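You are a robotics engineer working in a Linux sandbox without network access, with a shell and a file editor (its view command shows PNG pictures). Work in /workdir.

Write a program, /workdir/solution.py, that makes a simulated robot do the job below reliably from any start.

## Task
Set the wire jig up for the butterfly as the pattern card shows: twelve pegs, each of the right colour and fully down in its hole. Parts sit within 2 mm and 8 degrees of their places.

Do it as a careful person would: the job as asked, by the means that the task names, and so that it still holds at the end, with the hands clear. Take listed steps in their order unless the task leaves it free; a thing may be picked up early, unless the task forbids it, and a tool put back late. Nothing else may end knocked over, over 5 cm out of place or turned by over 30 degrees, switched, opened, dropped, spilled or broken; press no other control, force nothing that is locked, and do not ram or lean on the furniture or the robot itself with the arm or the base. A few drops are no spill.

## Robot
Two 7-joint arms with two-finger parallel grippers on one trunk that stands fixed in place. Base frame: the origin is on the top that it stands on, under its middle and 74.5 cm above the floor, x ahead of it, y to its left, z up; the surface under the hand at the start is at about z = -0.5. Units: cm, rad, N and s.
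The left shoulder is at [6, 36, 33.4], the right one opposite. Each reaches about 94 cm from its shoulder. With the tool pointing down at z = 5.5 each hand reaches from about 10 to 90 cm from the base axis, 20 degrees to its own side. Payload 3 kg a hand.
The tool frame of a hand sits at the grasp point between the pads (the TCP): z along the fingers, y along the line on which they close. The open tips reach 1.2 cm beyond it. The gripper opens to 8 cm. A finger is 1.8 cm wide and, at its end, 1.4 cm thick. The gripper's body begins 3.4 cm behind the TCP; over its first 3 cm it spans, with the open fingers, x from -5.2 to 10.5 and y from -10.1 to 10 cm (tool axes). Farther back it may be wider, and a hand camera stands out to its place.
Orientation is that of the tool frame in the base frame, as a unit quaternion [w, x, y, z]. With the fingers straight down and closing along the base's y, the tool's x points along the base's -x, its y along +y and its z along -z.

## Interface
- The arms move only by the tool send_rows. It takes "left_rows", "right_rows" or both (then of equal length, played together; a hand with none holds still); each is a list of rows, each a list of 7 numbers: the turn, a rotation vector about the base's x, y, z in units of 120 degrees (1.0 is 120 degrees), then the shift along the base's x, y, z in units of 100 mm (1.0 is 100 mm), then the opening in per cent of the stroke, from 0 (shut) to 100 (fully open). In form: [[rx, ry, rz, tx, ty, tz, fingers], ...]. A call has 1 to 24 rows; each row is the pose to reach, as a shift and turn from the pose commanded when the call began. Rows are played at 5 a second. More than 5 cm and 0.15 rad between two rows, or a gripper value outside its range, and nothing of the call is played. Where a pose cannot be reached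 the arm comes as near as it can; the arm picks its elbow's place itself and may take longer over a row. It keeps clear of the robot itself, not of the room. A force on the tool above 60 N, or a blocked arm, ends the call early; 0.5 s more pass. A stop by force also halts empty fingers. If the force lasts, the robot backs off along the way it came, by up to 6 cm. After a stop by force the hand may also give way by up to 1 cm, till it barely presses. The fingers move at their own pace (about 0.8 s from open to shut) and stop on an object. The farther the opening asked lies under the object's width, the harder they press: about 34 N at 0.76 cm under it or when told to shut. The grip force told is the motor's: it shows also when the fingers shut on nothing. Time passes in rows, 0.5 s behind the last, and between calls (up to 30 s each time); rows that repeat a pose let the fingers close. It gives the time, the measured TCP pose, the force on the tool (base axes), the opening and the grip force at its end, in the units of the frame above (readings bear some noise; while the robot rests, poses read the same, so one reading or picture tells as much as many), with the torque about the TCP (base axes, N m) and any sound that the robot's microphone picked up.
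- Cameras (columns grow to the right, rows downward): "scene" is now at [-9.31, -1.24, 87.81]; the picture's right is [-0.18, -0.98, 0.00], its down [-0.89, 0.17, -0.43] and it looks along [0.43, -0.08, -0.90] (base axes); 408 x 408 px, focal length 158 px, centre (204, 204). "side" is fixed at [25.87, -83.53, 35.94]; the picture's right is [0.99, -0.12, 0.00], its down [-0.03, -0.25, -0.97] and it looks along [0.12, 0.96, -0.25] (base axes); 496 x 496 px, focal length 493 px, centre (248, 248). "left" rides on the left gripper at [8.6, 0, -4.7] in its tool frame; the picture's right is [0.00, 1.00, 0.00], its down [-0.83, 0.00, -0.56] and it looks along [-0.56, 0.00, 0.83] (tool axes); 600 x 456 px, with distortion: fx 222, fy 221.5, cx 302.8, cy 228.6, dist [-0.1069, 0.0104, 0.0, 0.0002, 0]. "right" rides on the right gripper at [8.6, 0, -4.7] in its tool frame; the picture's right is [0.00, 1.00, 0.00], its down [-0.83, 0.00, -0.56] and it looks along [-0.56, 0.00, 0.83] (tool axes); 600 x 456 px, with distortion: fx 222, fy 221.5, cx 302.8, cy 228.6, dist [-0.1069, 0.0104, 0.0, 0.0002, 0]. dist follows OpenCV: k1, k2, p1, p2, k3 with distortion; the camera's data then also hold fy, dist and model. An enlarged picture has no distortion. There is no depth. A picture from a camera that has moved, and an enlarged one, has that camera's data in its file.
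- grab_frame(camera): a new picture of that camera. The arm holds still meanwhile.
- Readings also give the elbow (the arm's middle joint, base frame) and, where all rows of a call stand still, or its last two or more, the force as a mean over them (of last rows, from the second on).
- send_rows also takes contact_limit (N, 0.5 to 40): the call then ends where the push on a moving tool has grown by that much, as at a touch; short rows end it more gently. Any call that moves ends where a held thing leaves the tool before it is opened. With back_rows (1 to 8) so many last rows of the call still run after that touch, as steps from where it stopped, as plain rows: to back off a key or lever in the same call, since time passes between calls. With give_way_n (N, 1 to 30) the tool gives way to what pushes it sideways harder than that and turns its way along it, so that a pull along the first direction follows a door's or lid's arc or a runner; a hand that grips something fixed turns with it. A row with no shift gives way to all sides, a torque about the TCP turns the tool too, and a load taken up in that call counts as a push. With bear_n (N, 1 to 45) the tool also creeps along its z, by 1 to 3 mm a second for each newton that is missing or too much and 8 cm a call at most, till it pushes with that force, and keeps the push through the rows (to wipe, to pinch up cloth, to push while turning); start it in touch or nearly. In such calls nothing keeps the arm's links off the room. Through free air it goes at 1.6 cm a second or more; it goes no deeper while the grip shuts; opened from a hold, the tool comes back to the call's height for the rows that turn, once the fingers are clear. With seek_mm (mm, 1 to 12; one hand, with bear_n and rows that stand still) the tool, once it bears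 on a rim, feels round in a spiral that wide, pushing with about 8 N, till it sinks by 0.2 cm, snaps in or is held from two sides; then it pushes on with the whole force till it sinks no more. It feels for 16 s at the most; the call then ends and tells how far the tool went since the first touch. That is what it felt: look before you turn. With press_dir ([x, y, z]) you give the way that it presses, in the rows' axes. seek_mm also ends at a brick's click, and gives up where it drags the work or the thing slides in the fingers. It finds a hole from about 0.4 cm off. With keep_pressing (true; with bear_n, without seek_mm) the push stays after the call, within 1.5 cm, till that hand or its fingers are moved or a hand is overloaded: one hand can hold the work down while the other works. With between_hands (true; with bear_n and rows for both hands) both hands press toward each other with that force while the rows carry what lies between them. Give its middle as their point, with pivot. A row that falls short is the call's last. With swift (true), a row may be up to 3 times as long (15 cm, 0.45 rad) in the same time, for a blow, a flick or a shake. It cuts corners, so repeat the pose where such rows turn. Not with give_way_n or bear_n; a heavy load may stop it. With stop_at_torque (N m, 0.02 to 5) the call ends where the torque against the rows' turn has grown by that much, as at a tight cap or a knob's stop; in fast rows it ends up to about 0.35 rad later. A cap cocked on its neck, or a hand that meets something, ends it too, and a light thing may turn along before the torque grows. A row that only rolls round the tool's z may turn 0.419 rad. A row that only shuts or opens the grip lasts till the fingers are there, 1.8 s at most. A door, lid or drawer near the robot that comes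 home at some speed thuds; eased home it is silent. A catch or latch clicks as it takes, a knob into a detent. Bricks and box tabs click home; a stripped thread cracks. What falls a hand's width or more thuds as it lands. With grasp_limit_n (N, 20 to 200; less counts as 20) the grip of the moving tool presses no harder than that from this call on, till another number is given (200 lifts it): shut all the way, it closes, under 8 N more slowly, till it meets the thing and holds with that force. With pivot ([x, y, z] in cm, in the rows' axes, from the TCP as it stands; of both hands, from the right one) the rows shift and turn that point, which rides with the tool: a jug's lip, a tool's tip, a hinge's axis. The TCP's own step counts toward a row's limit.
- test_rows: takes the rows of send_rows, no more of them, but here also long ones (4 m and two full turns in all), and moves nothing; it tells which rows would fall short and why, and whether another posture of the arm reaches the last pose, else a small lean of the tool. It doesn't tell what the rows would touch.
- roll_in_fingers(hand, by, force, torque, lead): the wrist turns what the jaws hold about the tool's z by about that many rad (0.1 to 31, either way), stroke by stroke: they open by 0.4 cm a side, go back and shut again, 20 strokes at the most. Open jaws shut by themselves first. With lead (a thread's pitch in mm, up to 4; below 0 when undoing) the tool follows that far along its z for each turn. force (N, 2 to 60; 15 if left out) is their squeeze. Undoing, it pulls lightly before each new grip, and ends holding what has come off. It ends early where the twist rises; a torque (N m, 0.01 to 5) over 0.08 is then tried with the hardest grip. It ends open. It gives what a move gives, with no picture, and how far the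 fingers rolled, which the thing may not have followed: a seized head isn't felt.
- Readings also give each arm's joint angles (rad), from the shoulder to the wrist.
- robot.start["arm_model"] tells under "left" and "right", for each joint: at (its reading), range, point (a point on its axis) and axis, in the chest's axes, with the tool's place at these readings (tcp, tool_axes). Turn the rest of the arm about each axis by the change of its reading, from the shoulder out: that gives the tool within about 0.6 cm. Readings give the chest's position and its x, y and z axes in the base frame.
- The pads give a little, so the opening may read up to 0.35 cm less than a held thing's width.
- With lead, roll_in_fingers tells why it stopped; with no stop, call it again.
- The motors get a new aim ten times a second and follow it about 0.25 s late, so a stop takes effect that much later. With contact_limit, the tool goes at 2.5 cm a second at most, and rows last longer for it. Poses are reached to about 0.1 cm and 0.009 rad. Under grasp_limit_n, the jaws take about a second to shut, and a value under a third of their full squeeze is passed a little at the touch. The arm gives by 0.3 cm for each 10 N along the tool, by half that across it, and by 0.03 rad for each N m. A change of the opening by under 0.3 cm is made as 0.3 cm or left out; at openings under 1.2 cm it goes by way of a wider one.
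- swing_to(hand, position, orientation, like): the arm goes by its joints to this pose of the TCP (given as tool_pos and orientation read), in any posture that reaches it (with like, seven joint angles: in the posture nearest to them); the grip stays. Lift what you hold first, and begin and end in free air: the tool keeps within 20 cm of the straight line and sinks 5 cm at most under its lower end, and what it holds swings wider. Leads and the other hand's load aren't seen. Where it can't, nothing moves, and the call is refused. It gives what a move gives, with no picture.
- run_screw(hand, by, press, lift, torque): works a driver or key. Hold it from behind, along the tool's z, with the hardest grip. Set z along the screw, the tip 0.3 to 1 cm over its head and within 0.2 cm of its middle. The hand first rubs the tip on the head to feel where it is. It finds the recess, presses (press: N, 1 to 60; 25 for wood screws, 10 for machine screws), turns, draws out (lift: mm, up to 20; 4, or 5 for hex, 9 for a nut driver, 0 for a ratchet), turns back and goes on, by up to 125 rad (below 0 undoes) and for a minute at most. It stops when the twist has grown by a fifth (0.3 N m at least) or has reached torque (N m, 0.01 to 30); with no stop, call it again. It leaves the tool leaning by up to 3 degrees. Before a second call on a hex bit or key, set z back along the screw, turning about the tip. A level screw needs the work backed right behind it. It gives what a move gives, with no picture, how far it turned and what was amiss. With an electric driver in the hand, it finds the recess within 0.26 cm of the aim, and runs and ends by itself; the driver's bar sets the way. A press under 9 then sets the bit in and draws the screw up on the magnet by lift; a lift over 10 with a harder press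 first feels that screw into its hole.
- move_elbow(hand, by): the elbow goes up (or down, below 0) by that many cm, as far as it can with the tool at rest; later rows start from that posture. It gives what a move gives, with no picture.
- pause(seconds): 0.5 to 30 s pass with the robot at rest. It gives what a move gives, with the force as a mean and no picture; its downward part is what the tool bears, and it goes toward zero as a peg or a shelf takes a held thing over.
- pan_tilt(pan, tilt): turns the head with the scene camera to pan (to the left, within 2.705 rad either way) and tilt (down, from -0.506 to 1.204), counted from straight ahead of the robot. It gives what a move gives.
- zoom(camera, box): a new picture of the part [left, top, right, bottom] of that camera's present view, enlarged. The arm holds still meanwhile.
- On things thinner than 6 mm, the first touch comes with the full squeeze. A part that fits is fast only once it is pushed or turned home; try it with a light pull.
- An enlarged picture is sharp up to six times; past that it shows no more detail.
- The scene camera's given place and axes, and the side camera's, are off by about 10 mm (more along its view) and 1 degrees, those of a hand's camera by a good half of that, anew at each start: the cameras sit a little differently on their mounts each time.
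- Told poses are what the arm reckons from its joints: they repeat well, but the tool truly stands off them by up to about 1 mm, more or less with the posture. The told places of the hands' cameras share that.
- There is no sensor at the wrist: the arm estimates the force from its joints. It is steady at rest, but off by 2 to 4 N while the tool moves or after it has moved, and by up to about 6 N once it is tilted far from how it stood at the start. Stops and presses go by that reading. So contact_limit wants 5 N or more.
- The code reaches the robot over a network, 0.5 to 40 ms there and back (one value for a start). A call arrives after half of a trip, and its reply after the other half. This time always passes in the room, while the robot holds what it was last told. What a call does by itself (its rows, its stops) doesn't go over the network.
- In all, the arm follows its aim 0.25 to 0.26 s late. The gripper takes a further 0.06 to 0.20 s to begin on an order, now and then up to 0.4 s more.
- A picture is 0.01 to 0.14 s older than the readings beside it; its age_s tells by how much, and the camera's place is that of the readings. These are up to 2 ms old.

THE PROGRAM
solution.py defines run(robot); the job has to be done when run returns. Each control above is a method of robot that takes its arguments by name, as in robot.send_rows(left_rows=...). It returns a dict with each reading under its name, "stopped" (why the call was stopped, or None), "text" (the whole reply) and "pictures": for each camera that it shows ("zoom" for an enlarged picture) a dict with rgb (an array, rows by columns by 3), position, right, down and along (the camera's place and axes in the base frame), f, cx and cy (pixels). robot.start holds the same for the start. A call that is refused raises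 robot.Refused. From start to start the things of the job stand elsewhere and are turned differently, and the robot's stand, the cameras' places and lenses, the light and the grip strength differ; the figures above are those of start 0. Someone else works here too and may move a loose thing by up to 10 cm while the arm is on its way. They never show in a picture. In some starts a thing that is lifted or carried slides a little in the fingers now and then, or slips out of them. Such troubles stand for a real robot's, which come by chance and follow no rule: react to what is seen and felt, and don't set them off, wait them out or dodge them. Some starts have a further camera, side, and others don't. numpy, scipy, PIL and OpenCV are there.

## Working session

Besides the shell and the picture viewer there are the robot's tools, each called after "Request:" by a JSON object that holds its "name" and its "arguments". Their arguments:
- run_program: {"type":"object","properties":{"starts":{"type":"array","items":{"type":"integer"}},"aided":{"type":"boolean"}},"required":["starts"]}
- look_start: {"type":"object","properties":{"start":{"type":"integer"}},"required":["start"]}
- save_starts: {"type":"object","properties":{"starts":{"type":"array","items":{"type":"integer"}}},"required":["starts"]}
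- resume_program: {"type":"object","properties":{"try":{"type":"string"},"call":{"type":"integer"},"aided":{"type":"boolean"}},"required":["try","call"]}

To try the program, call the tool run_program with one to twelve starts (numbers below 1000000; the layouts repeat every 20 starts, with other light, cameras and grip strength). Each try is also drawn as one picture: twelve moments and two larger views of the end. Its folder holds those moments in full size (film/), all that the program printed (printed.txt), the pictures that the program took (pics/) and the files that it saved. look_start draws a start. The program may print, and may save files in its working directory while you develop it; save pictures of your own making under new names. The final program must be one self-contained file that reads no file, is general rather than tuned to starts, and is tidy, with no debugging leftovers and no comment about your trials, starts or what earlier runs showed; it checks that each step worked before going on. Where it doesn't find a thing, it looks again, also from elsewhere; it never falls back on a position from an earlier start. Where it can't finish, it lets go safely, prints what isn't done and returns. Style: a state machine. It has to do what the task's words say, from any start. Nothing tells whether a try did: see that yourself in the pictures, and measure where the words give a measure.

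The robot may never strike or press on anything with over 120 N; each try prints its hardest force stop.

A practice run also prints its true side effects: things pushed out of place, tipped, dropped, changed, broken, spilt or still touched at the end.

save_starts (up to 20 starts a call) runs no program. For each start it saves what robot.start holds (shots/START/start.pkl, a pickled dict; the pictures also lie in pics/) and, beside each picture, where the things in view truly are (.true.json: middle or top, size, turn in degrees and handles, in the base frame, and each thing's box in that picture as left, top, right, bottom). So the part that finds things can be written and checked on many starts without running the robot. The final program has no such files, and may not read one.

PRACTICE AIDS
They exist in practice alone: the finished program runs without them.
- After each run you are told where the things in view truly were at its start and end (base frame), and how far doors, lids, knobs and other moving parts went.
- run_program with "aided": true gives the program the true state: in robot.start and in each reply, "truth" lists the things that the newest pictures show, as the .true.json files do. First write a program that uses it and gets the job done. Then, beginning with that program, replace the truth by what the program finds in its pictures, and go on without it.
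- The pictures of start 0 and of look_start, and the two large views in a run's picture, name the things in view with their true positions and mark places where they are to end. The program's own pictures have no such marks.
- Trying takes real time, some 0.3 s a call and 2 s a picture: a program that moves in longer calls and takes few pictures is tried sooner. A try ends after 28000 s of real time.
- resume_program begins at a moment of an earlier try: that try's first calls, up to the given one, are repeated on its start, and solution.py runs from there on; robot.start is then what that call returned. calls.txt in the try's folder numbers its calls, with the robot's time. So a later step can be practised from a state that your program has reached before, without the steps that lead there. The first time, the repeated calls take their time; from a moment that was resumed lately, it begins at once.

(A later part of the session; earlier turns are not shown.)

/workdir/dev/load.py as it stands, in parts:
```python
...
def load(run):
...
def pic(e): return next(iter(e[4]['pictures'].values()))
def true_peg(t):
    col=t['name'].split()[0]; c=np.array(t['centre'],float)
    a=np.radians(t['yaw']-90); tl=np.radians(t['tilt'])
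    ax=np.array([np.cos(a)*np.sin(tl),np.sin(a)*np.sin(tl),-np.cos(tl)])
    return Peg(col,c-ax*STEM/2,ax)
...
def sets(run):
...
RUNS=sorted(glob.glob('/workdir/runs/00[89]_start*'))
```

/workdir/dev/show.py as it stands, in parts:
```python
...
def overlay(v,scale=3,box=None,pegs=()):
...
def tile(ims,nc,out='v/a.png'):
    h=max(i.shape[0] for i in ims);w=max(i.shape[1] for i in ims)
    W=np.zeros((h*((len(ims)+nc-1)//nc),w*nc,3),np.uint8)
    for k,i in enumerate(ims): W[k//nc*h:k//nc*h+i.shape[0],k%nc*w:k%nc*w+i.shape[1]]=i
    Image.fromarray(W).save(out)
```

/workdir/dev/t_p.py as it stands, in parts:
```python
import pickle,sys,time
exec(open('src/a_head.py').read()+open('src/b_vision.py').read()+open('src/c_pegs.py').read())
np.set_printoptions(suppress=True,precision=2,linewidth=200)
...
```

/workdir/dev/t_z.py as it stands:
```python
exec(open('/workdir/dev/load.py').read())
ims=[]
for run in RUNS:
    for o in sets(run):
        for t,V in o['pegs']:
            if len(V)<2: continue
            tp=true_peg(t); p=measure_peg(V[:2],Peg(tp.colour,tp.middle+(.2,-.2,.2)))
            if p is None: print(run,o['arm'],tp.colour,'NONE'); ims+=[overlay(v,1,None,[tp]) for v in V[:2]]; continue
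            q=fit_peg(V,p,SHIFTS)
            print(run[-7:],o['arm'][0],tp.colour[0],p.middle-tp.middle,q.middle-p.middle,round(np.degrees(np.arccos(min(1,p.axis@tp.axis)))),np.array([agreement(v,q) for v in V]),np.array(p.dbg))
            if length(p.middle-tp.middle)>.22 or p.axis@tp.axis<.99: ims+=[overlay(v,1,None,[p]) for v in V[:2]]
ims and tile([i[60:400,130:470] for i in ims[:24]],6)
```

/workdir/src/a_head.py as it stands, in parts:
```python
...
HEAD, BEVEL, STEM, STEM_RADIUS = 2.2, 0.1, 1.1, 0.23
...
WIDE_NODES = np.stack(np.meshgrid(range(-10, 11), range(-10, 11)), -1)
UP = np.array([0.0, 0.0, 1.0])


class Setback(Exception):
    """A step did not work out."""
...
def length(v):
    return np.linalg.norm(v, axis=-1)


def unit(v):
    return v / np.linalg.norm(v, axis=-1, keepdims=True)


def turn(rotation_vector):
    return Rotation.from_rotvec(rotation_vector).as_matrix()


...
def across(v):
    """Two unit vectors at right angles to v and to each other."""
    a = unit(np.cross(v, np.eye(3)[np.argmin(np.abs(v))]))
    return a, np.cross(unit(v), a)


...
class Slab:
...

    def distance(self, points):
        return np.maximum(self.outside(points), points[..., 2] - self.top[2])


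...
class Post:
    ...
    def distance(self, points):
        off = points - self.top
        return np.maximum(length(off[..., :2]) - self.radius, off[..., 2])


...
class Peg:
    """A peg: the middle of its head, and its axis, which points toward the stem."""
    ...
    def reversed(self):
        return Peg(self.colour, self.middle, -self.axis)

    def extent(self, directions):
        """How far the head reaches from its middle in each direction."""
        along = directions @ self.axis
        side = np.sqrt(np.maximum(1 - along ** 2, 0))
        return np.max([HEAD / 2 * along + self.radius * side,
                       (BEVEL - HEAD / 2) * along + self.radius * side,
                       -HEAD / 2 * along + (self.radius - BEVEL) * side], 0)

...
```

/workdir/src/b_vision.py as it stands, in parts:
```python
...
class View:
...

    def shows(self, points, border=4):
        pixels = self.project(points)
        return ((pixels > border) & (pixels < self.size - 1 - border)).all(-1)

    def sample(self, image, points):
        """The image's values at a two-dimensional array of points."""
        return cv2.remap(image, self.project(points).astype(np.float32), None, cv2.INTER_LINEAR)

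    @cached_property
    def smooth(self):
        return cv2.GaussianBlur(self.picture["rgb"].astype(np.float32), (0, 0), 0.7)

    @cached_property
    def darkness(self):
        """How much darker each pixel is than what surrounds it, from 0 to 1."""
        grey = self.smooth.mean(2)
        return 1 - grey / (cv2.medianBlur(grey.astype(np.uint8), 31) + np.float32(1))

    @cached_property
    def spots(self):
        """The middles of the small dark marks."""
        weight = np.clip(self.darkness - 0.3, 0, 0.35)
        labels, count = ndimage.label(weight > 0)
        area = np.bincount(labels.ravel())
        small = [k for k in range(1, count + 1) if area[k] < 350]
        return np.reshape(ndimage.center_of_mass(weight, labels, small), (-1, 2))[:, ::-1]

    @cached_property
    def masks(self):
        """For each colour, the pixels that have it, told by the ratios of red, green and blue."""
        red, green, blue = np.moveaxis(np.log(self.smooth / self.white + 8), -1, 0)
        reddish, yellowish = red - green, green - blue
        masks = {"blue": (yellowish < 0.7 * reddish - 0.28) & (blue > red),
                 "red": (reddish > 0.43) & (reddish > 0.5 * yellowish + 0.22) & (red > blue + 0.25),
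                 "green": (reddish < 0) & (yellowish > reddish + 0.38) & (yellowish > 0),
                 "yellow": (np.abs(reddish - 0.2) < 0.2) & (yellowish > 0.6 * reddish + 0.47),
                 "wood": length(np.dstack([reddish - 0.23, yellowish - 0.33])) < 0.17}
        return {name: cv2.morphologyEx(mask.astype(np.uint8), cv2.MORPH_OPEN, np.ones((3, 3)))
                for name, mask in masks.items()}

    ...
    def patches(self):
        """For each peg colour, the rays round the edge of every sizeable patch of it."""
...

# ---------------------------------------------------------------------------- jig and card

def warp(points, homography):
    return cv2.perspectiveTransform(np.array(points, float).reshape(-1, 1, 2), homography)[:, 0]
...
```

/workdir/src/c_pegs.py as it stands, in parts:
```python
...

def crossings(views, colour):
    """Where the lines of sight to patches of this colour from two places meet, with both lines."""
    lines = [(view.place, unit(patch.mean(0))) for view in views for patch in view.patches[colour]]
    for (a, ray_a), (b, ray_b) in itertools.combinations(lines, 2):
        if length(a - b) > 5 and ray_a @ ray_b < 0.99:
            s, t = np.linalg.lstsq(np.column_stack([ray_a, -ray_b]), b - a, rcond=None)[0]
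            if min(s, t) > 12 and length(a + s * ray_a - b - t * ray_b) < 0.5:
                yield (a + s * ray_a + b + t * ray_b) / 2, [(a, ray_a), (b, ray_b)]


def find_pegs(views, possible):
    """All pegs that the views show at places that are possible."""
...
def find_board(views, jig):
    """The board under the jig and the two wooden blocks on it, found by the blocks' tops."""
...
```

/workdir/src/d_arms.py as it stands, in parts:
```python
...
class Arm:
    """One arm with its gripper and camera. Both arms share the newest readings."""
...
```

View /workdir/v/a.png

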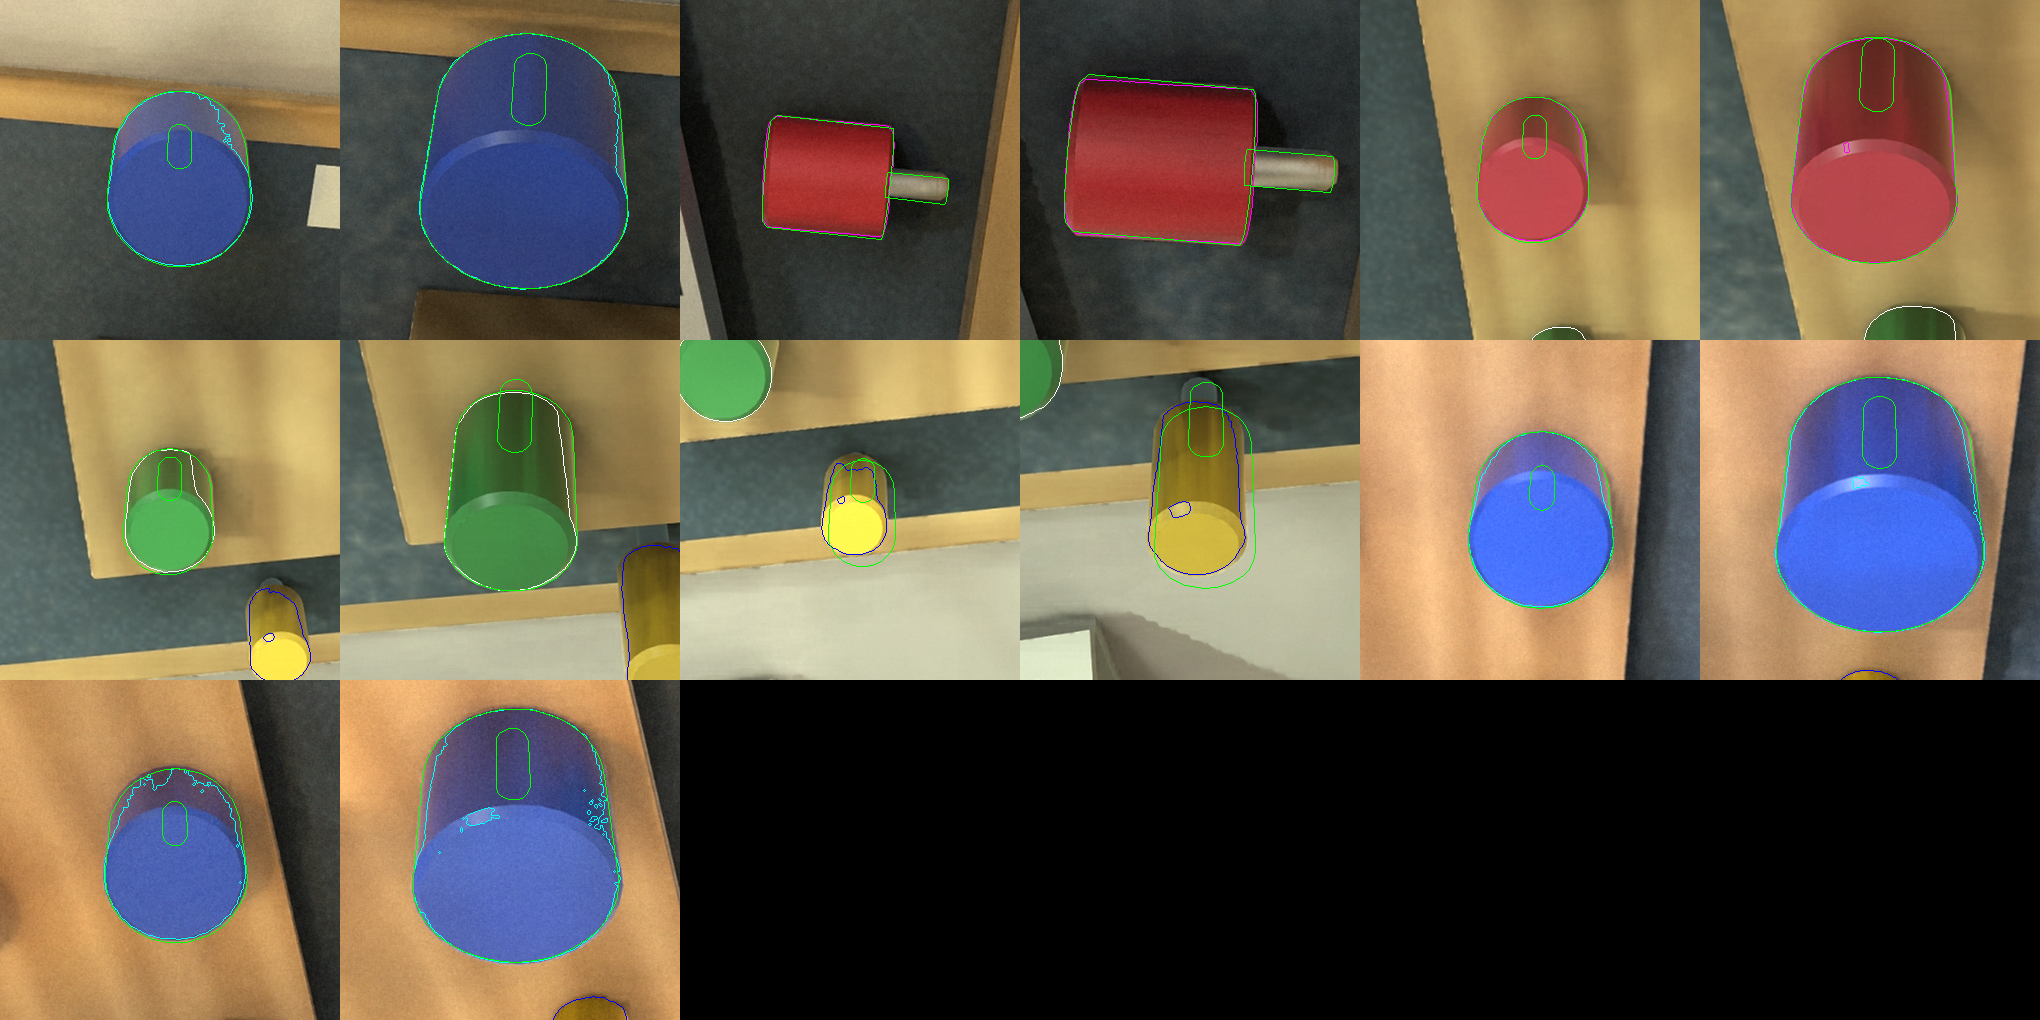

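```bash
cd /workdir && python3 - <<'E'
s=open('src/c_pegs.py').read()
a=s.index('FAN = '); b=s.index('def crossings')
s=s[:a]+'''def edge_gaps(view, peg, coarse):
    """Points round the peg's outline, their normals, and how far out the picture has the edge.

    The coarse edge is where the peg's colour ends, the fine one where colours change most.
    """
    points, normals = peg.outline(view.place)
    steps = np.linspace(-1, 1, 31) * (0.7 if coarse else 0.15 + 1.5 * view.pixel(peg.middle))
    samples = points[:, None] + steps[:, None] * normals[:, None]
    if coarse:
        evidence = np.cumsum(view.sample(view.masks[peg.colour], samples) - 0.4, axis=1)
    else:
        evidence = length(ndimage.gaussian_filter(view.sample(view.shades, samples), (0.7, 1.2, 0),
                                                  order=(0, 1, 0), mode="nearest"))
    best = evidence.argmax(1)
    found = (best > 0) & (best < len(steps) - 1) & (evidence.max(1) > 0.02)
    return points[found], normals[found], steps[best[found]]


def fit_peg(views, peg, freedoms, coarse_rounds=4):
    """Fits the peg to its edges. Freedoms are the shifts and turns that it may take, to scale."""
    for coarse in [True] * coarse_rounds + [False] * 3:
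        system = []
        for view in views:
            points, normals, gaps = edge_gaps(view, peg, coarse)
            effects = np.hstack([normals, np.cross(points - peg.middle, normals)]) @ freedoms.T
            tolerance = (0.1 if coarse else 0.01) + view.pixel(peg.middle) / 2
            system.append(np.column_stack([effects, gaps]) / tolerance)
        effects, gaps = np.vstack(system)[:, :-1], np.vstack(system)[:, -1]
        weights = np.ones(len(gaps))
        for _ in range(6):
            x = np.linalg.solve(effects.T * weights @ effects + np.eye(len(freedoms)),
                                effects.T * weights @ gaps)
            weights = 1 / (1 + (effects @ x - gaps) ** 2)
        shift, rotation = np.split(x @ freedoms, 2)
        peg = Peg(peg.colour, peg.middle + shift, turn(rotation) @ peg.axis)
    return peg


def agreement(view, peg):
    """The share of the peg's outline that the picture bears out; none without its colour."""
    points, _ = peg.outline(view.place)
    inner = peg.middle + (points - peg.middle)[:, None] * np.array([[0.3], [0.6], [0.8]])
    if view.sample(view.masks[peg.colour], inner).mean() < 0.35:
        return 0.0
    gaps = edge_gaps(view, peg, False)[2]
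    return np.sum(np.abs(gaps) < 0.04 + 0.7 * view.pixel(peg.middle)) / len(points)


def stem_contrast(view, peg):
    """How clearly the picture shows a rod where the peg's stem would be."""
    sight = unit(view.place - peg.tip)
    spine = peg.shoulder + np.outer(np.linspace(0.15, 0.9, 9), peg.axis)
    sideways = np.outer(np.linspace(-0.42, 0.42, 15), unit(np.cross(peg.axis, sight)))
    shades = view.sample(view.shades, spine[:, None] + sideways)
    contrast = length(shades[:, 4:-4, None] - shades[:, None, [0, -1]]).min(2).mean(1)
    sight_lines = spine[:, None] + np.outer(np.arange(0.8, 4, 0.2), sight)
    clear = (peg.distance(sight_lines).min(1) > 0) & view.shows(spine)
    return np.percentile(contrast[clear], 30) if clear.sum() >= 4 else 0.0


def measure_peg(views, guess):
    """Fits a peg in whatever way it lies. Gives None unless two of the views bear it out."""
    def merit(fit):
        return np.mean([agreement(view, fit) for view in views])

    upright = fit_peg(views, Peg(guess.colour, guess.middle), SHIFTS)
    peg = max((fit_peg(views, Peg(guess.colour, guess.middle, axis), ANY_WAY, 7)
               for axis in (guess.axis, (1, 0, 0), (1, 1, 0), (0, 1, 0), (-1, 1, 0))), key=merit)
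    dbg = merit(upright), merit(peg)
    if abs(peg.axis[2]) > 0.99 or merit(upright) > merit(peg) - 0.08:
        peg = upright
    elif abs(peg.axis[2]) < 0.07:
        peg = Peg(peg.colour, peg.middle, peg.axis * (1, 1, 0))
    raised = peg if peg.axis[2] > 0 else peg.reversed()
    seen, rival = (np.mean([stem_contrast(view, way) for view in views])
                   for way in (raised, raised.reversed()))
    peg = raised if seen > rival + 0.4 * raised.axis[2] else raised.reversed()
    peg = fit_peg(views, peg, SHIFTS, 0)
    peg.dbg = (seen, rival, *dbg)
    return peg if sum(agreement(view, peg) > 0.55 for view in views) >= 2 else None


'''+s[b:]
s=s.replace("lines = [(view.place, unit(patch.mean(0))) for view in views for patch in view.patches[colour]]","lines = [(view.place, ray) for view in views for ray in view.rays(view.patches(colour))]")
open('src/c_pegs.py','w').write(s)

s=open('src/b_vision.py').read()
a=s.index('    @cached_property\n    def patches'); b=s.index('\n\n# ---------------------------------------------------------------------------- jig and card')
s=s[:a]+'''    def patches(self, colour):
        """The middles of the sizeable patches of this colour."""
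        _, _, stats, middles = cv2.connectedComponentsWithStats(self.masks[colour])
        return middles[1:][stats[1:, cv2.CC_STAT_AREA] > (0.02 * self.lens[0, 0]) ** 2]
'''+s[b:]
s=s.replace("np.moveaxis(np.log(self.smooth / self.white + 8), -1, 0)","np.moveaxis(self.shades, -1, 0)")
s=s.replace('''    @cached_property
    def darkness''','''    @cached_property
    def shades(self):
        """The logarithms of the balanced colours."""
        return np.log(self.smooth / self.white + 8).astype(np.float32)

    @cached_property
    def darkness''')
s=s.replace('''    def shows(self''','''    def pixel(self, point):
        """The width of a pixel at this point."""
        return length(point - self.place) / self.lens[0, 0]

    def shows(self''')
open('src/b_vision.py','w').write(s)

s=open('src/a_head.py').read()
a=s.index('    def extent('); b=s.index('    def distance(self, points):\n        off = points - self.middle')
s=s[:a]+'''    @cached_property
    def rims(self):
        """Points round the circular edges of the head."""
        ring = CIRCLE @ across(self.axis)
        return np.vstack([self.shoulder + self.radius * ring,
                          self.crown + BEVEL * self.axis + self.radius * ring,
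                          self.crown + (self.radius - BEVEL) * ring])

    def lowest(self):
        return min(self.rims[:, 2].min(), self.tip[2])

    def outline(self, eye):
        """Evenly spaced points round the head as it is seen from the eye, and their normals."""
        sight, rays = self.middle - eye, self.rims - eye
        flat = rays @ np.transpose(across(sight)) / (rays @ sight)[:, None]
        corners = cv2.convexHull(flat.astype(np.float32), returnPoints=False).ravel()
        following = np.roll(corners, -1)
        way = np.r_[0, np.cumsum(length(flat[following] - flat[corners]))]
        share, k = np.modf(np.interp((np.arange(60) + 0.5) / 60 * way[-1], way, range(len(way))))
        a, b = rays[corners[k.astype(int)]], rays[following[k.astype(int)]]
        return eye + a + share[:, None] * (b - a), unit(np.cross(b, a))

'''+s[b:]
s=s.replace('UP = np.array([0.0, 0.0, 1.0])\n','''UP = np.array([0.0, 0.0, 1.0])
CIRCLE = np.array([(np.cos(a), np.sin(a)) for a in np.radians(np.arange(0, 360, 10))])
SHIFTS, ANY_WAY = np.eye(6)[:3], np.eye(6)
''')
open('src/a_head.py','w').write(s)
E
sed -i 's/FAN/CIRCLE/g' src/*.py dev/load.py dev/show.py; time python3 dev/t_z.py
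```

```text
_start1 l b [ 0.05 -0.01  0.19] [ 0.04  0.   -0.09] 0 [0.97 0.77 1.  ] [0.01 0.   0.93 0.9 ]
_start1 l r [ 0.08 -0.    0.08] [-0.01  0.01  0.03] 0 [1.   0.88 0.95] [0.02 0.   0.97 0.96]
_start1 l g [0.12 0.05 0.02] [-0.05 -0.02  0.1 ] 0 [1.   0.82 0.95] [0.02 0.   1.   0.99]
_start1 l y [-0.05 -0.01  0.19] [ 0.04 -0.   -0.1 ] 0 [1.   1.   0.73] [0.08 0.   1.   1.  ]
_start1 r b [-0.11 -0.07  0.06] [ 0.02 -0.   -0.02] 0 [1.   1.   0.88] [0.02 0.   1.   1.  ]
_start1 r r [-0.05  0.04 -0.01] [ 0.01  0.01 -0.01] 0 [0.98 1.   0.97] [0.03 0.   0.99 0.99]
_start1 r g [-0.05 -0.06  0.01] [ 0.02 -0.01 -0.03] 0 [1.   1.   0.87] [0.02 0.   0.99 0.99]
_start1 r y [-0.08  0.02  0.05] [-0.  0.  0.] 0 [0.75 0.92] [0.09 0.   0.84 0.97]
_start5 l b [ 0.04 -0.02 -0.06] [-0.02  0.    0.04] 0 [0.98 1.   0.97] [0.01 0.   0.99 0.99]
_start5 l r [ 0.05 -0.01 -0.04] [-0.01  0.    0.03] 0 [0.98 1.   0.95] [0.01 0.   1.   1.  ]
_start5 l g [0.06 0.01 0.01] [ 0.03  0.01 -0.05] 0 [0.97 1.   1.  ] [0.02 0.   0.97 0.98]
_start5 l y [ 0.03 -0.03 -0.05] [-0.04  0.01  0.12] 0 [0.82 0.85 0.83] [0.05 0.   0.9  0.94]
start10 l b [ 0.06  0.04 -0.02] [ 0.01  0.01 -0.  ] 0 [0.97 1.   1.  ] [0.01 0.   0.99 0.99]
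start10 l r [ 0.06 -0.01  0.03] [ 0.01  0.   -0.02] 0 [0.95 0.95 1.  ] [0.02 0.   0.96 0.96]
start10 l g [0.05 0.01 0.05] [ 0.02  0.01 -0.03] 0 [0.93 1.   1.  ] [0.02 0.   0.97 0.97]
start10 l y [ 0.1   0.05 -0.01] [-0.03 -0.    0.08] 0 [0.87 0.77 0.98] [0.03 0.   0.88 0.86]
start13 l b [-0.05 -0.01 -0.08] [-0.   -0.    0.02] 0 [0.98 0.95 0.98] [0.01 0.   0.97 0.97]
start13 l r [-0.1   0.01  0.02] [ 0.03  0.   -0.05] 0 [1.   0.88 1.  ] [0.01 0.   0.92 0.98]
start13 l g [-0.06 -0.01 -0.05] [ 0.02  0.01 -0.02] 0 [0.87 0.93 1.  ] [0.02 0.   0.9  0.91]
start13 l y [-0.01  0.   -0.06] [0.   0.01 0.01] 0 [0.92 0.98 1.  ] [0.03 0.   0.94 0.91]
start13 r b [-0.02  0.03 -0.03] [ 0.02 -0.   -0.04] 0 [0.98 1.   0.98] [0.02 0.   1.   1.  ]
start13 r r [ 0.02  0.04 -0.1 ] [ 0.01 -0.01 -0.01] 0 [1.   1.   0.98] [0.03 0.   1.   1.  ]
start13 r g [ 0.01  0.04 -0.1 ] [ 0.01 -0.01  0.  ] 0 [0.95 1.   0.92] [0.02 0.   0.97 0.97]
start13 r y [-0.05 -0.01 -0.06] [ 0.02  0.02 -0.03] 0 [0.95 0.95 1.  ] [0.03 0.   0.78 0.84]
start14 l b [ 0.01 -0.02 -0.03] [-0.01 -0.01  0.03] 0 [1.   0.97 1.  ] [0.02 0.   0.98 0.97]
start14 l r [-0.03 -0.01 -0.01] [-0.01  0.    0.02] 0 [0.97 0.98 0.95] [0.02 0.   0.98 0.98]
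start14 l g [-0.04 -0.    0.02] [ 0.03 -0.   -0.04] 0 [0.93 0.98 0.98] [0.02 0.   0.95 0.98]
start14 l y [-0.05  0.02  0.06] [ 0.02 -0.   -0.03] 0 [0.85 1.   0.95] [0.06 0.   0.93 0.97]
start14 r b [ 0.11 -0.03 -0.13] [-0.01  0.01  0.01] 0 [0.97 1.   0.97] [0.03 0.   0.99 1.  ]
start14 r r [ 0.13 -0.02 -0.07] [-0. -0.  0.] 0 [0.97 1.  ] [0.06 1.88 0.21 0.99]
start14 r g [ 0.04 -0.02 -0.12] [-0.01  0.01  0.04] 0 [0.95 0.93 0.95] [0.03 0.   0.97 0.96]
start14 r y [ 0.08 -0.03 -0.08] [ 0.02 -0.   -0.02] 0 [0.85 1.   1.  ] [0.05 0.   0.95 0.99]
start16 l b [-0.05 -0.02  0.03] [-0.01 -0.01  0.02] 0 [0.98 0.95 0.87] [0.02 0.   0.97 0.97]
start16 l r [ 0.01 -0.   -0.01] [-0.02 -0.01  0.04] 0 [0.98 0.88 0.98] [0.02 0.   0.96 0.97]
start16 l g [-0.06  0.02  0.01] [-0.01  0.    0.04] 0 [0.85 0.78 0.95] [0.02 0.   0.82 0.79]
start16 l y [ 0.04 -0.03  0.01] [-0.02 -0.    0.04] 0 [0.82 0.95 0.98] [0.09 0.   0.89 0.95]
start16 r b [ 0.11  0.09 -0.02] [-0.   -0.    0.01] 0 [1. 1. 1.] [0.02 0.   1.   1.  ]
start16 r r [ 0.07  0.12 -0.01] [ 0.01 -0.    0.  ] 0 [1.   0.98 0.98] [0.02 0.   0.99 0.99]
start16 r g [ 0.06  0.05 -0.  ] [-0.   -0.    0.01] 1 [0.9  0.97] [1.96 0.08 0.29 0.91]
start16 r y [ 0.15  0.1  -0.06] [ 0. -0. -0.] 0 [0.85 0.98] [0.06 0.   0.91 1.  ]
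start19 l b [-0.   -0.01  0.02] [-0.03  0.    0.07] 0 [0.98 1.   0.8 ] [0.02 0.   0.99 0.99]
start19 l r [ 0.08  0.04 -0.01] [-0.03 -0.    0.06] 0 [0.98 0.98 1.  ] [0.02 0.   0.99 0.99]
start19 l g [-0.02 -0.03  0.08] [ 0.02 -0.01 -0.04] 0 [0.97 0.87 0.97] [0.02 0.   0.97 0.97]
start19 l y [-0.03 -0.03  0.07] [-0.01  0.    0.02] 0 [0.78 1.   0.9 ] [0.05 0.   0.9  0.93]
start19 r b [-0.05 -0.08 -0.15] [0.   0.01 0.01] 0 [1. 1. 1.] [0.02 0.   1.   1.  ]
start19 r r [ 0.04 -0.13 -0.2 ] [-0.02  0.01  0.04] 0 [0.98 0.98 0.83] [0.01 0.   0.99 0.99]
start19 r g [-0.02 -0.18 -0.16] [-0.    0.02 -0.  ] 0 [0.93 0.85 0.97] [0.02 0.   0.96 0.93]
start19 r y [-0.12 -0.12 -0.08] [-0. -0.  0.] 0 [0.82 0.87] [0.01 0.   0.82 0.93]
start27 l b [ 0.14  0.06 -0.11] [-0.02  0.01  0.05] 0 [0.97 0.98 0.43] [0.02 0.   0.97 0.97]
start27 l r [0.02 0.08 0.01] [0.01 0.01 0.  ] 0 [0.93 0.98 0.73] [0.03 0.   0.93 0.97]
start27 l g [-0.05  0.1   0.01] [-0.   -0.    0.01] 0 [0.85 0.97 0.72] [0.03 0.   0.93 0.95]
start27 l y [ 0.01  0.04 -0.01] [ 0.01  0.   -0.  ] 0 [0.9  0.88 0.98] [0.07 0.   0.88 0.91]
start27 r b [ 0.01 -0.01 -0.  ] [ 0.03  0.04 -0.11] 0 [1.   0.47 1.  ] [0.02 0.   0.93 0.9 ]
start27 r r [-0.06  0.04  0.04] [-0.01  0.01  0.04] 0 [0.98 1.   0.73] [0.02 0.   0.93 0.99]
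/workdir/runs/009_start27 right green NONE
start27 r y [-0.04  0.04  0.02] [-0.01  0.02  0.04] 0 [1.   0.97 0.55] [0.02 0.   0.96 0.99]
start29 l b [ 0.04 -0.   -0.1 ] [-0.03 -0.    0.05] 0 [1.   0.98 0.82] [0.02 0.   1.   1.  ]
start29 l r [-0.06  0.01 -0.01] [ 0.02  0.   -0.03] 0 [0.98 0.98 0.98] [0.02 0.   0.98 0.97]
start29 l g [ 0.04  0.06 -0.1 ] [-0.03 -0.    0.06] 0 [0.98 1.   1.  ] [0.02 0.   0.99 0.99]
start29 l y [ 0.    0.05 -0.07] [-0.02 -0.01  0.04] 0 [0.97 0.98 0.97] [0.09 0.   0.97 0.97]
_start3 l g [0.02 0.1  0.03] [-0.01 -0.    0.02] 0 [0.97 0.97 1.  ] [0.03 0.   0.96 0.97]
_start3 l y [-0.05 -0.01  0.12] [ 0.01 -0.01 -0.01] 0 [0.73 0.92 0.92] [0.06 0.   0.84 0.93]
_start3 r b [ 0.04  0.03 -0.13] [ 0.  0. -0.] 1 [1. 1.] [0.03 0.74 0.53 1.  ]
_start3 r r [ 0.04  0.08 -0.11] [-0.07 -0.    0.15] 0 [0.98 0.72 0.88] [0.01 0.   0.99 0.98]
_start3 r g [ 0.02  0.06 -0.01] [-0.01 -0.    0.04] 0 [0.95 0.98 0.95] [0.01 0.   0.97 0.97]
_start3 r y [ 0.01  0.04 -0.03] [-0.02  0.02  0.04] 0 [0.77 0.88 0.98] [0.03 0.   0.86 0.95]
start32 l b [ 0.06 -0.02 -0.22] [-0.06  0.    0.12] 0 [1.   0.93 1.  ] [0.02 0.   1.   0.99]
start32 l r [ 0.02  0.04 -0.15] [-0.02 -0.    0.04] 0 [0.98 0.95 1.  ] [0.03 0.   0.97 0.97]
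start32 l g [-0.02 -0.01 -0.15] [-0.03 -0.01  0.06] 0 [0.93 0.95 1.  ] [0.03 0.   0.96 0.96]
start32 l y [-0.07  0.04 -0.09] [-0.02 -0.02  0.03] 0 [0.8  0.88 0.97] [0.04 0.   0.87 0.91]
_start8 l b [ 0.05 -0.03 -0.05] [-0.02 -0.    0.05] 0 [1.   0.97 1.  ] [0.02 0.   0.98 0.98]
_start8 l r [-0.05  0.   -0.04] [-0.01  0.01  0.04] 0 [0.92 1.   0.93] [0.02 0.   0.98 0.98]
_start8 l g [ 0.03 -0.07 -0.02] [ 0.01  0.01 -0.  ] 0 [0.73 1.   1.  ] [0.02 0.   0.91 0.93]
_start8 r b [ 0.03 -0.12 -0.02] [ 0.01  0.01 -0.  ] 0 [0.87 1.   1.  ] [0.02 0.   0.93 0.97]
_start8 r r [ 0.09 -0.12 -0.13] [-0.03  0.    0.06] 0 [0.98 0.95 0.98] [0.04 0.   0.98 0.98]
_start8 r g [ 0.09 -0.12 -0.09] [-0.01  0.01  0.03] 0 [1.   0.98 0.85] [0.03 0.   0.99 0.99]
_start8 r y [ 0.09 -0.07 -0.17] [ 0. -0. -0.] 0 [0.67 1.  ] [0.12 0.   0.83 0.96]
real	0m16.835s
user	0m16.745s
sys	0m0.171s
```

```bash
cd /workdir && python3 - <<'E'
exec(open('/workdir/dev/load.py').read())
for run in ('runs/009_start27','runs/008_start1'):
  L=load(run)
  for n,tag,name,kw,rep in L:
    if 'left_tool_pos' in rep: last=rep; ln=name
    if name=='zoom':
        a=Arm(None,kw['camera'],last); pl,ax=a.frame; p=pic((0,0,0,0,rep))
        print(n,tag,ln,kw['camera'],p.get('age_s'),(p['position']-pl)@ax,pl)
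ims=[]
for o in sets('runs/009_start27')[1:]:
    for t,V in o['pegs']: 
        p=fit_peg(V,true_peg(t),SHIFTS); ims+=[overlay(v,1,None,[p]) for v in V]
tile([i[60:400,130:470] for i in ims[:24]],6)
E
```

```text
29 peg blue send_rows left 0.104 [ 8.63 -0.09 -4.79] [ 25.21 -12.76  19.22]
31 peg blue send_rows left 0.126 [ 8.66 -0.03 -4.74] [ 25.16 -13.02   8.18]
33 peg blue send_rows left 0.126 [ 8.62 -0.02 -4.74] [ 25.23 -12.87   3.23]
36 peg red send_rows left 0.121 [ 8.62 -0.06 -4.74] [ 25.05 -17.71  19.15]
38 peg red send_rows left 0.13 [ 8.62 -0.03 -4.74] [ 25.16 -17.76   8.12]
40 peg red send_rows left 0.129 [ 8.63 -0.02 -4.74] [ 25.06 -17.7    3.08]
43 peg green send_rows left 0.124 [ 8.63 -0.07 -4.75] [ 29.91 -17.78  19.1 ]
45 peg green send_rows left 0.123 [ 8.61 -0.03 -4.7 ] [ 29.93 -17.84   8.19]
47 peg green send_rows left 0.113 [ 8.63 -0.04 -4.74] [ 29.87 -17.78   3.12]
50 peg yellow send_rows left 0.101 [ 8.58 -0.03 -4.73] [ 20.19 -17.48  19.09]
52 peg yellow send_rows left 0.123 [ 8.63 -0.04 -4.7 ] [ 20.41 -17.54   8.18]
54 peg yellow send_rows left 0.123 [ 8.63 -0.02 -4.76] [ 20.35 -17.51   3.05]
80 peg blue send_rows right 0.112 [ 8.63 -0.11 -4.72] [16.83 16.01 18.77]
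82 peg blue send_rows right 0.101 [ 8.61 -0.18 -4.71] [16.85 16.21  7.63]
84 peg blue send_rows right 0.1 [ 8.68 -0.14 -4.71] [16.94 15.98  2.59]
87 peg red send_rows right 0.095 [ 8.63 -0.13 -4.74] [26.27 19.34 19.21]
89 peg red send_rows right 0.094 [ 8.62 -0.17 -4.76] [26.13 19.37  8.13]
91 peg red send_rows right 0.117 [ 8.63 -0.13 -4.74] [26.25 19.26  3.12]
94 peg green send_rows right 0.122 [ 8.58 -0.17 -4.74] [31.   19.26 19.17]
96 peg green send_rows right 0.111 [ 8.63 -0.16 -4.73] [31.05 19.21  8.16]
98 peg green send_rows right 0.11 [ 8.65 -0.15 -4.77] [31.   19.21  3.09]
101 peg yellow send_rows right 0.095 [ 8.6  -0.12 -4.74] [35.52 21.6  18.67]
103 peg yellow send_rows right 0.094 [ 8.59 -0.17 -4.75] [35.42 21.66  7.56]
105 peg yellow send_rows right 0.117 [ 8.62 -0.14 -4.74] [35.56 21.59  2.7 ]
29 peg blue send_rows left 0.087 [ 8.62 -0.06 -4.74] [ 33.55 -16.58  20.09]
31 peg blue send_rows left 0.11 [ 8.64 -0.04 -4.74] [ 33.64 -16.78   9.18]
33 peg blue send_rows left 0.09 [ 8.64 -0.02 -4.75] [ 33.64 -16.76   4.2 ]
36 peg red send_rows left 0.11 [ 8.62 -0.07 -4.77] [ 33.53 -21.51  20.15]
38 peg red send_rows left 0.099 [ 8.62 -0.05 -4.75] [ 33.55 -21.53   9.14]
40 peg red send_rows left 0.089 [ 8.63 -0.03 -4.75] [ 33.42 -21.55   4.16]
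43 peg green send_rows left 0.085 [ 8.6  -0.07 -4.76] [ 28.84 -16.58  20.14]
45 peg green send_rows left 0.108 [ 8.61 -0.01 -4.69] [ 28.72 -16.62   9.22]
47 peg green send_rows left 0.098 [ 8.67 -0.03 -4.75] [ 28.92 -16.66   4.15]
50 peg yellow send_rows left 0.108 [ 8.65 -0.02 -4.71] [ 29.27 -24.7   19.63]
52 peg yellow send_rows left 0.097 [ 8.62 -0.02 -4.7 ] [ 29.34 -24.56   8.67]
54 peg yellow send_rows left 0.11 [ 8.63 -0.06 -4.69] [ 29.33 -24.65   3.67]
82 peg blue send_rows right 0.102 [ 8.6  -0.14 -4.71] [25.47 13.52 19.62]
84 peg blue send_rows right 0.105 [ 8.62 -0.17 -4.73] [25.49 13.56  8.71]
86 peg blue send_rows right 0.094 [ 8.63 -0.18 -4.75] [25.43 13.52  3.61]
89 peg red send_rows right 0.08 [ 8.65 -0.15 -4.74] [34.24 15.56 20.18]
91 peg red send_rows right 0.104 [ 8.65 -0.14 -4.77] [34.18 15.53  9.15]
93 peg red send_rows right 0.093 [ 8.65 -0.13 -4.74] [34.19 15.46  4.09]
96 peg green send_rows right 0.079 [ 8.61 -0.16 -4.75] [30.24 23.25 19.62]
98 peg green send_rows right 0.086 [ 8.63 -0.17 -4.74] [30.32 23.22  8.62]
100 peg green send_rows right 0.099 [ 8.65 -0.19 -4.73] [30.31 23.18  3.61]
103 peg yellow send_rows right 0.085 [ 8.62 -0.15 -4.74] [39.12 20.29 20.16]
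105 peg yellow send_rows right 0.108 [ 8.66 -0.17 -4.74] [39.11 20.2   9.2 ]
```

View /workdir/v/a.png

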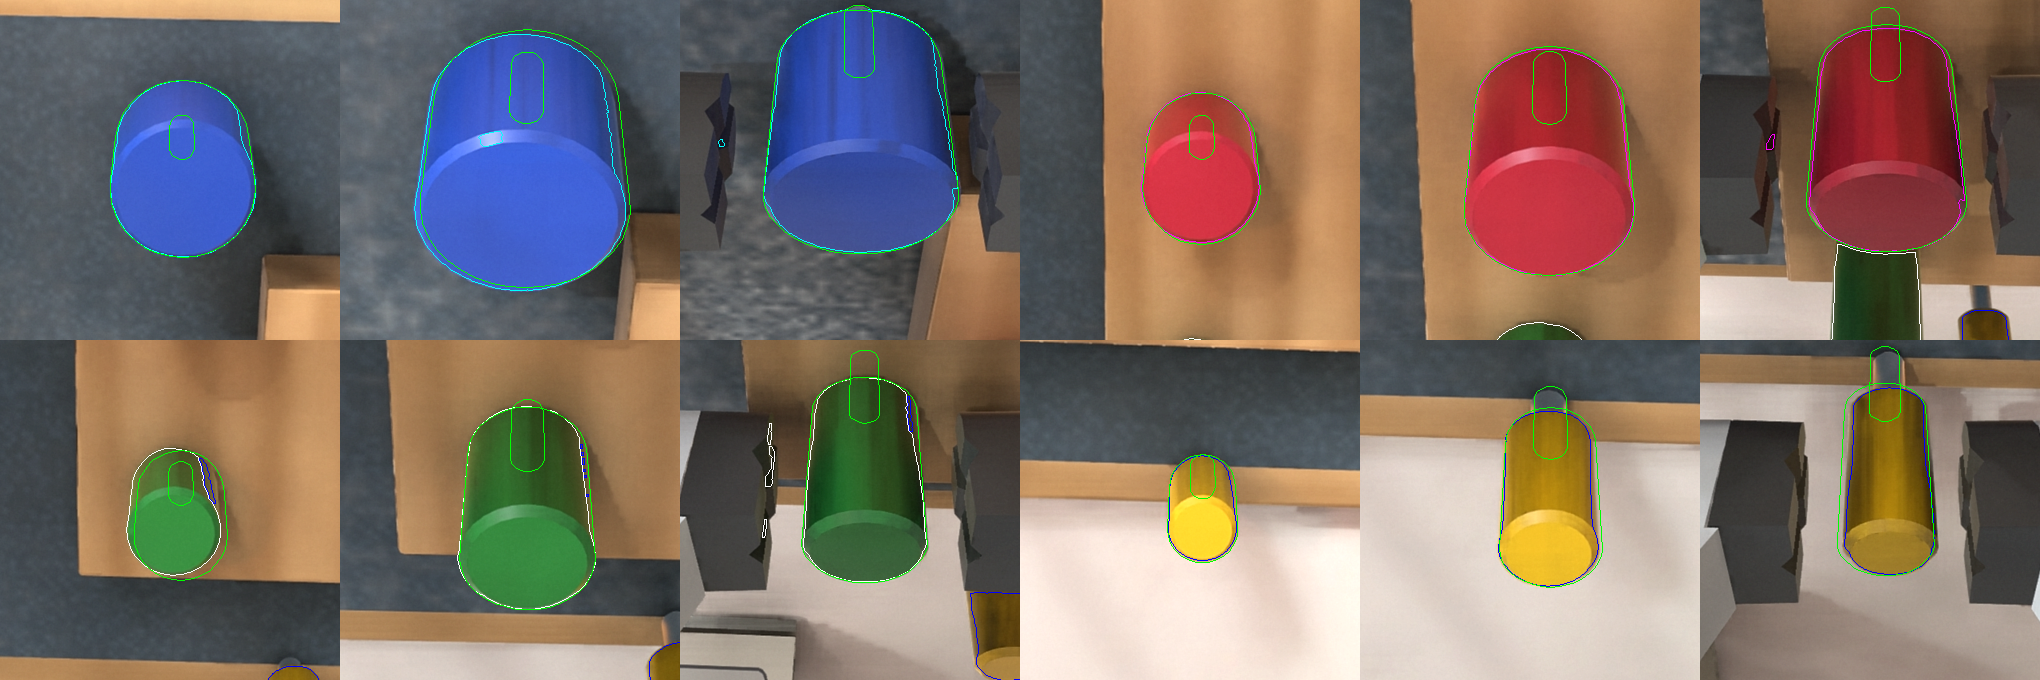

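```bash
cd /workdir && cat > dev/t_s.py <<'E'
exec(open('/workdir/dev/load.py').read())
ims=[]
for run in RUNS:
    for o in sets(run):
        V=o['survey']; jig=o['jig']; card=o['card']; T=[true_peg(t) for t in o['truth'] if 'jig peg' in t['name']]
        t0=time.time(); pegs=find_pegs(V,lambda p: 0.2<p[2]-jig.table_z<6 and card.distance(p)>0.5 and abs(p[1])<58); t1=time.time()
        B=find_board(V,jig); TB=[t for t in o['truth'] if t['name']=='peg block']
        E=[];bad=[]
        for p in pegs:
            tp=min([t for t in T if t.colour==p.colour],key=lambda t:length(t.middle-p.middle)); E.append(length(tp.middle-p.middle))
            if E[-1]>.4 or p.axis@tp.axis<.98: bad.append(f'    {p.colour} {p.middle} {p.middle-tp.middle} {p.axis} {tp.axis} {np.array(p.dbg)} {np.array([agreement(v,p) for v in V])}')
        print(run[-7:],o['arm'][0],len(pegs),np.round([np.median(E),max(E),t1-t0],2),[min((b.top[:2]-t['centre'][:2] for t in TB),key=length) for b in B[1:]],round(np.degrees(B[0].yaw)-180-TB[0]['yaw'],1),*bad,sep=' ' )
E
python3 dev/t_s.py | sed 's/     \([a-z]\)/\n    \1/g'
```

```text
_start1 l 11 [0.16 0.28 1.75] [array([ 0.02, -0.03]), array([ 0.06, -0.04])] 0.0
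    yellow [ 38.45 -16.63   3.67] [0.05 0.17 0.22] [ 0.15 -0.21 -0.97] [-0.  0. -1.] [0.24 0.   0.5  0.6 ] [0.63 0.8  0.55 0.45]
    yellow [34.33 20.19  3.57] [ 0.03 -0.11  0.12] [ 0.09  0.26 -0.96] [-0.  0. -1.] [0.35 0.   0.49 0.71] [0.62 0.75 0.7  0.  ]
_start1 r 12 [0.12 0.18 1.55] [array([-0.04, -0.02]), array([ 0.01, -0.03])] 0.0
_start5 l 12 [0.15 0.31 1.69] [array([-0.01, -0.05]), array([ 0.07, -0.08])] -0.5
_start5 r 12 [0.07 0.14 1.73] [array([0.07, 0.  ]), array([-0.16, -0.05])] 0.0
start10 l 12 [0.17 0.23 1.58] [array([-0.02, -0.05]), array([0.15, 0.03])] -0.5
start13 l 12 [0.12 0.21 1.67] [array([ 0.01, -0.07]), array([-0.09,  0.01])] 0.5
start13 r 12 [0.12 0.23 1.6 ] [array([ 0.04, -0.12]), array([-0.06, -0.04])] 0.5
start14 l 12 [0.11 0.2  1.75] [array([-0.19, -0.02]), array([-0.16,  0.04])] 0.0
start14 r 12 [0.14 0.29 1.77] [array([-0.14, -0.08]), array([-0.12, -0.02])] 0.0
start16 l 12 [0.14 0.28 1.74] [array([-0.11, -0.04]), array([ 0.  , -0.01])] 0.0
    green [29.8  23.17  1.03] [ 0.02 -0.08  0.13] [-0.14 -0.97  0.21] [-0.14 -0.99 -0.  ] [1.28 0.   0.51 0.74] [0.82 0.65 0.72 0.  ]
start16 r 12 [0.14 0.31 1.68] [array([0.12, 0.02]), array([-0.09,  0.08])] 0.5
    green [29.8  23.32  0.9 ] [0.03 0.07 0.  ] [-0.13 -0.97  0.23] [-0.14 -0.99 -0.  ] [1.22 0.03 0.54 0.75] [0.8  0.67 0.8  0.77]
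start19 l 12 [0.14 0.37 1.76] [array([-0.17,  0.02]), array([-0.05, -0.01])] -0.5
start19 r 12 [0.22 0.36 1.85] [array([-0.21, -0.09]), array([-0.1 , -0.13])] -0.5
start27 l 12 [0.12 0.28 1.72] [array([ 0.14, -0.11]), array([ 0.01, -0.12])] 0.5
start27 r 12 [0.19 0.76 1.69] [array([0.09, 0.12]), array([-0.04,  0.11])] 0.5
    yellow [ 20.35 -18.1    2.08] [ 0.05 -0.6  -0.47] [ 0.  0. -1.] [-0.  0. -1.] [0.15 0.02 0.71 0.77] [0.33 0.7  0.78 0.  ]
start29 l 12 [0.07 1.25 1.73] [array([ 0.02, -0.04]), array([-0.06, -0.04])] 0.5
    blue [28.22  5.43  1.77] [-0.02 -1.22  0.27] [ 0.06  0.99 -0.13] [-0.07 -1.   -0.  ] [0.03 0.46 0.53 0.71] [0.82 0.72 0.57 0.  ]
_start3 l 12 [0.2  0.27 1.88] [array([-0.38, -0.05]), array([-0.16,  0.01])] -0.5
    blue [19.94 16.98  1.45] [-0.13  0.   -0.15] [ 0.92  0.3  -0.27] [ 0.97  0.22 -0.  ] [0.05 0.95 0.41 0.68] [0.78 0.2  0.57 0.  ]
_start3 r 12 [0.11 0.19 1.76] [array([-0.13, -0.  ]), array([0.1 , 0.05])] -0.5
    blue [19.89 17.01  1.53] [-0.17  0.04 -0.07] [ 0.94  0.23 -0.24] [ 0.97  0.22 -0.  ] [0.03 0.9  0.47 0.72] [0.55 0.33 0.92 0.7 ]
start32 l 11 [0.07 0.17 1.65] [array([-0.03,  0.01]), array([-0.09, -0.07])] 0.5
_start8 l 12 [0.09 1.12 1.58] [array([-0.08, -0.07]), array([-0.05, -0.12])] 0.0
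    yellow [ 18.16 -25.45   0.89] [-0.25 -1.09 -0.01] [0.27 0.96 0.07] [-0.21 -0.98 -0.  ] [0.88 0.06 0.61 0.82] [0.7  0.7  0.85 0.98]
_start8 r 11 [0.19 0.37 1.64] [array([-0.06, -0.16]), array([-0.04, -0.21])] 0.0
```

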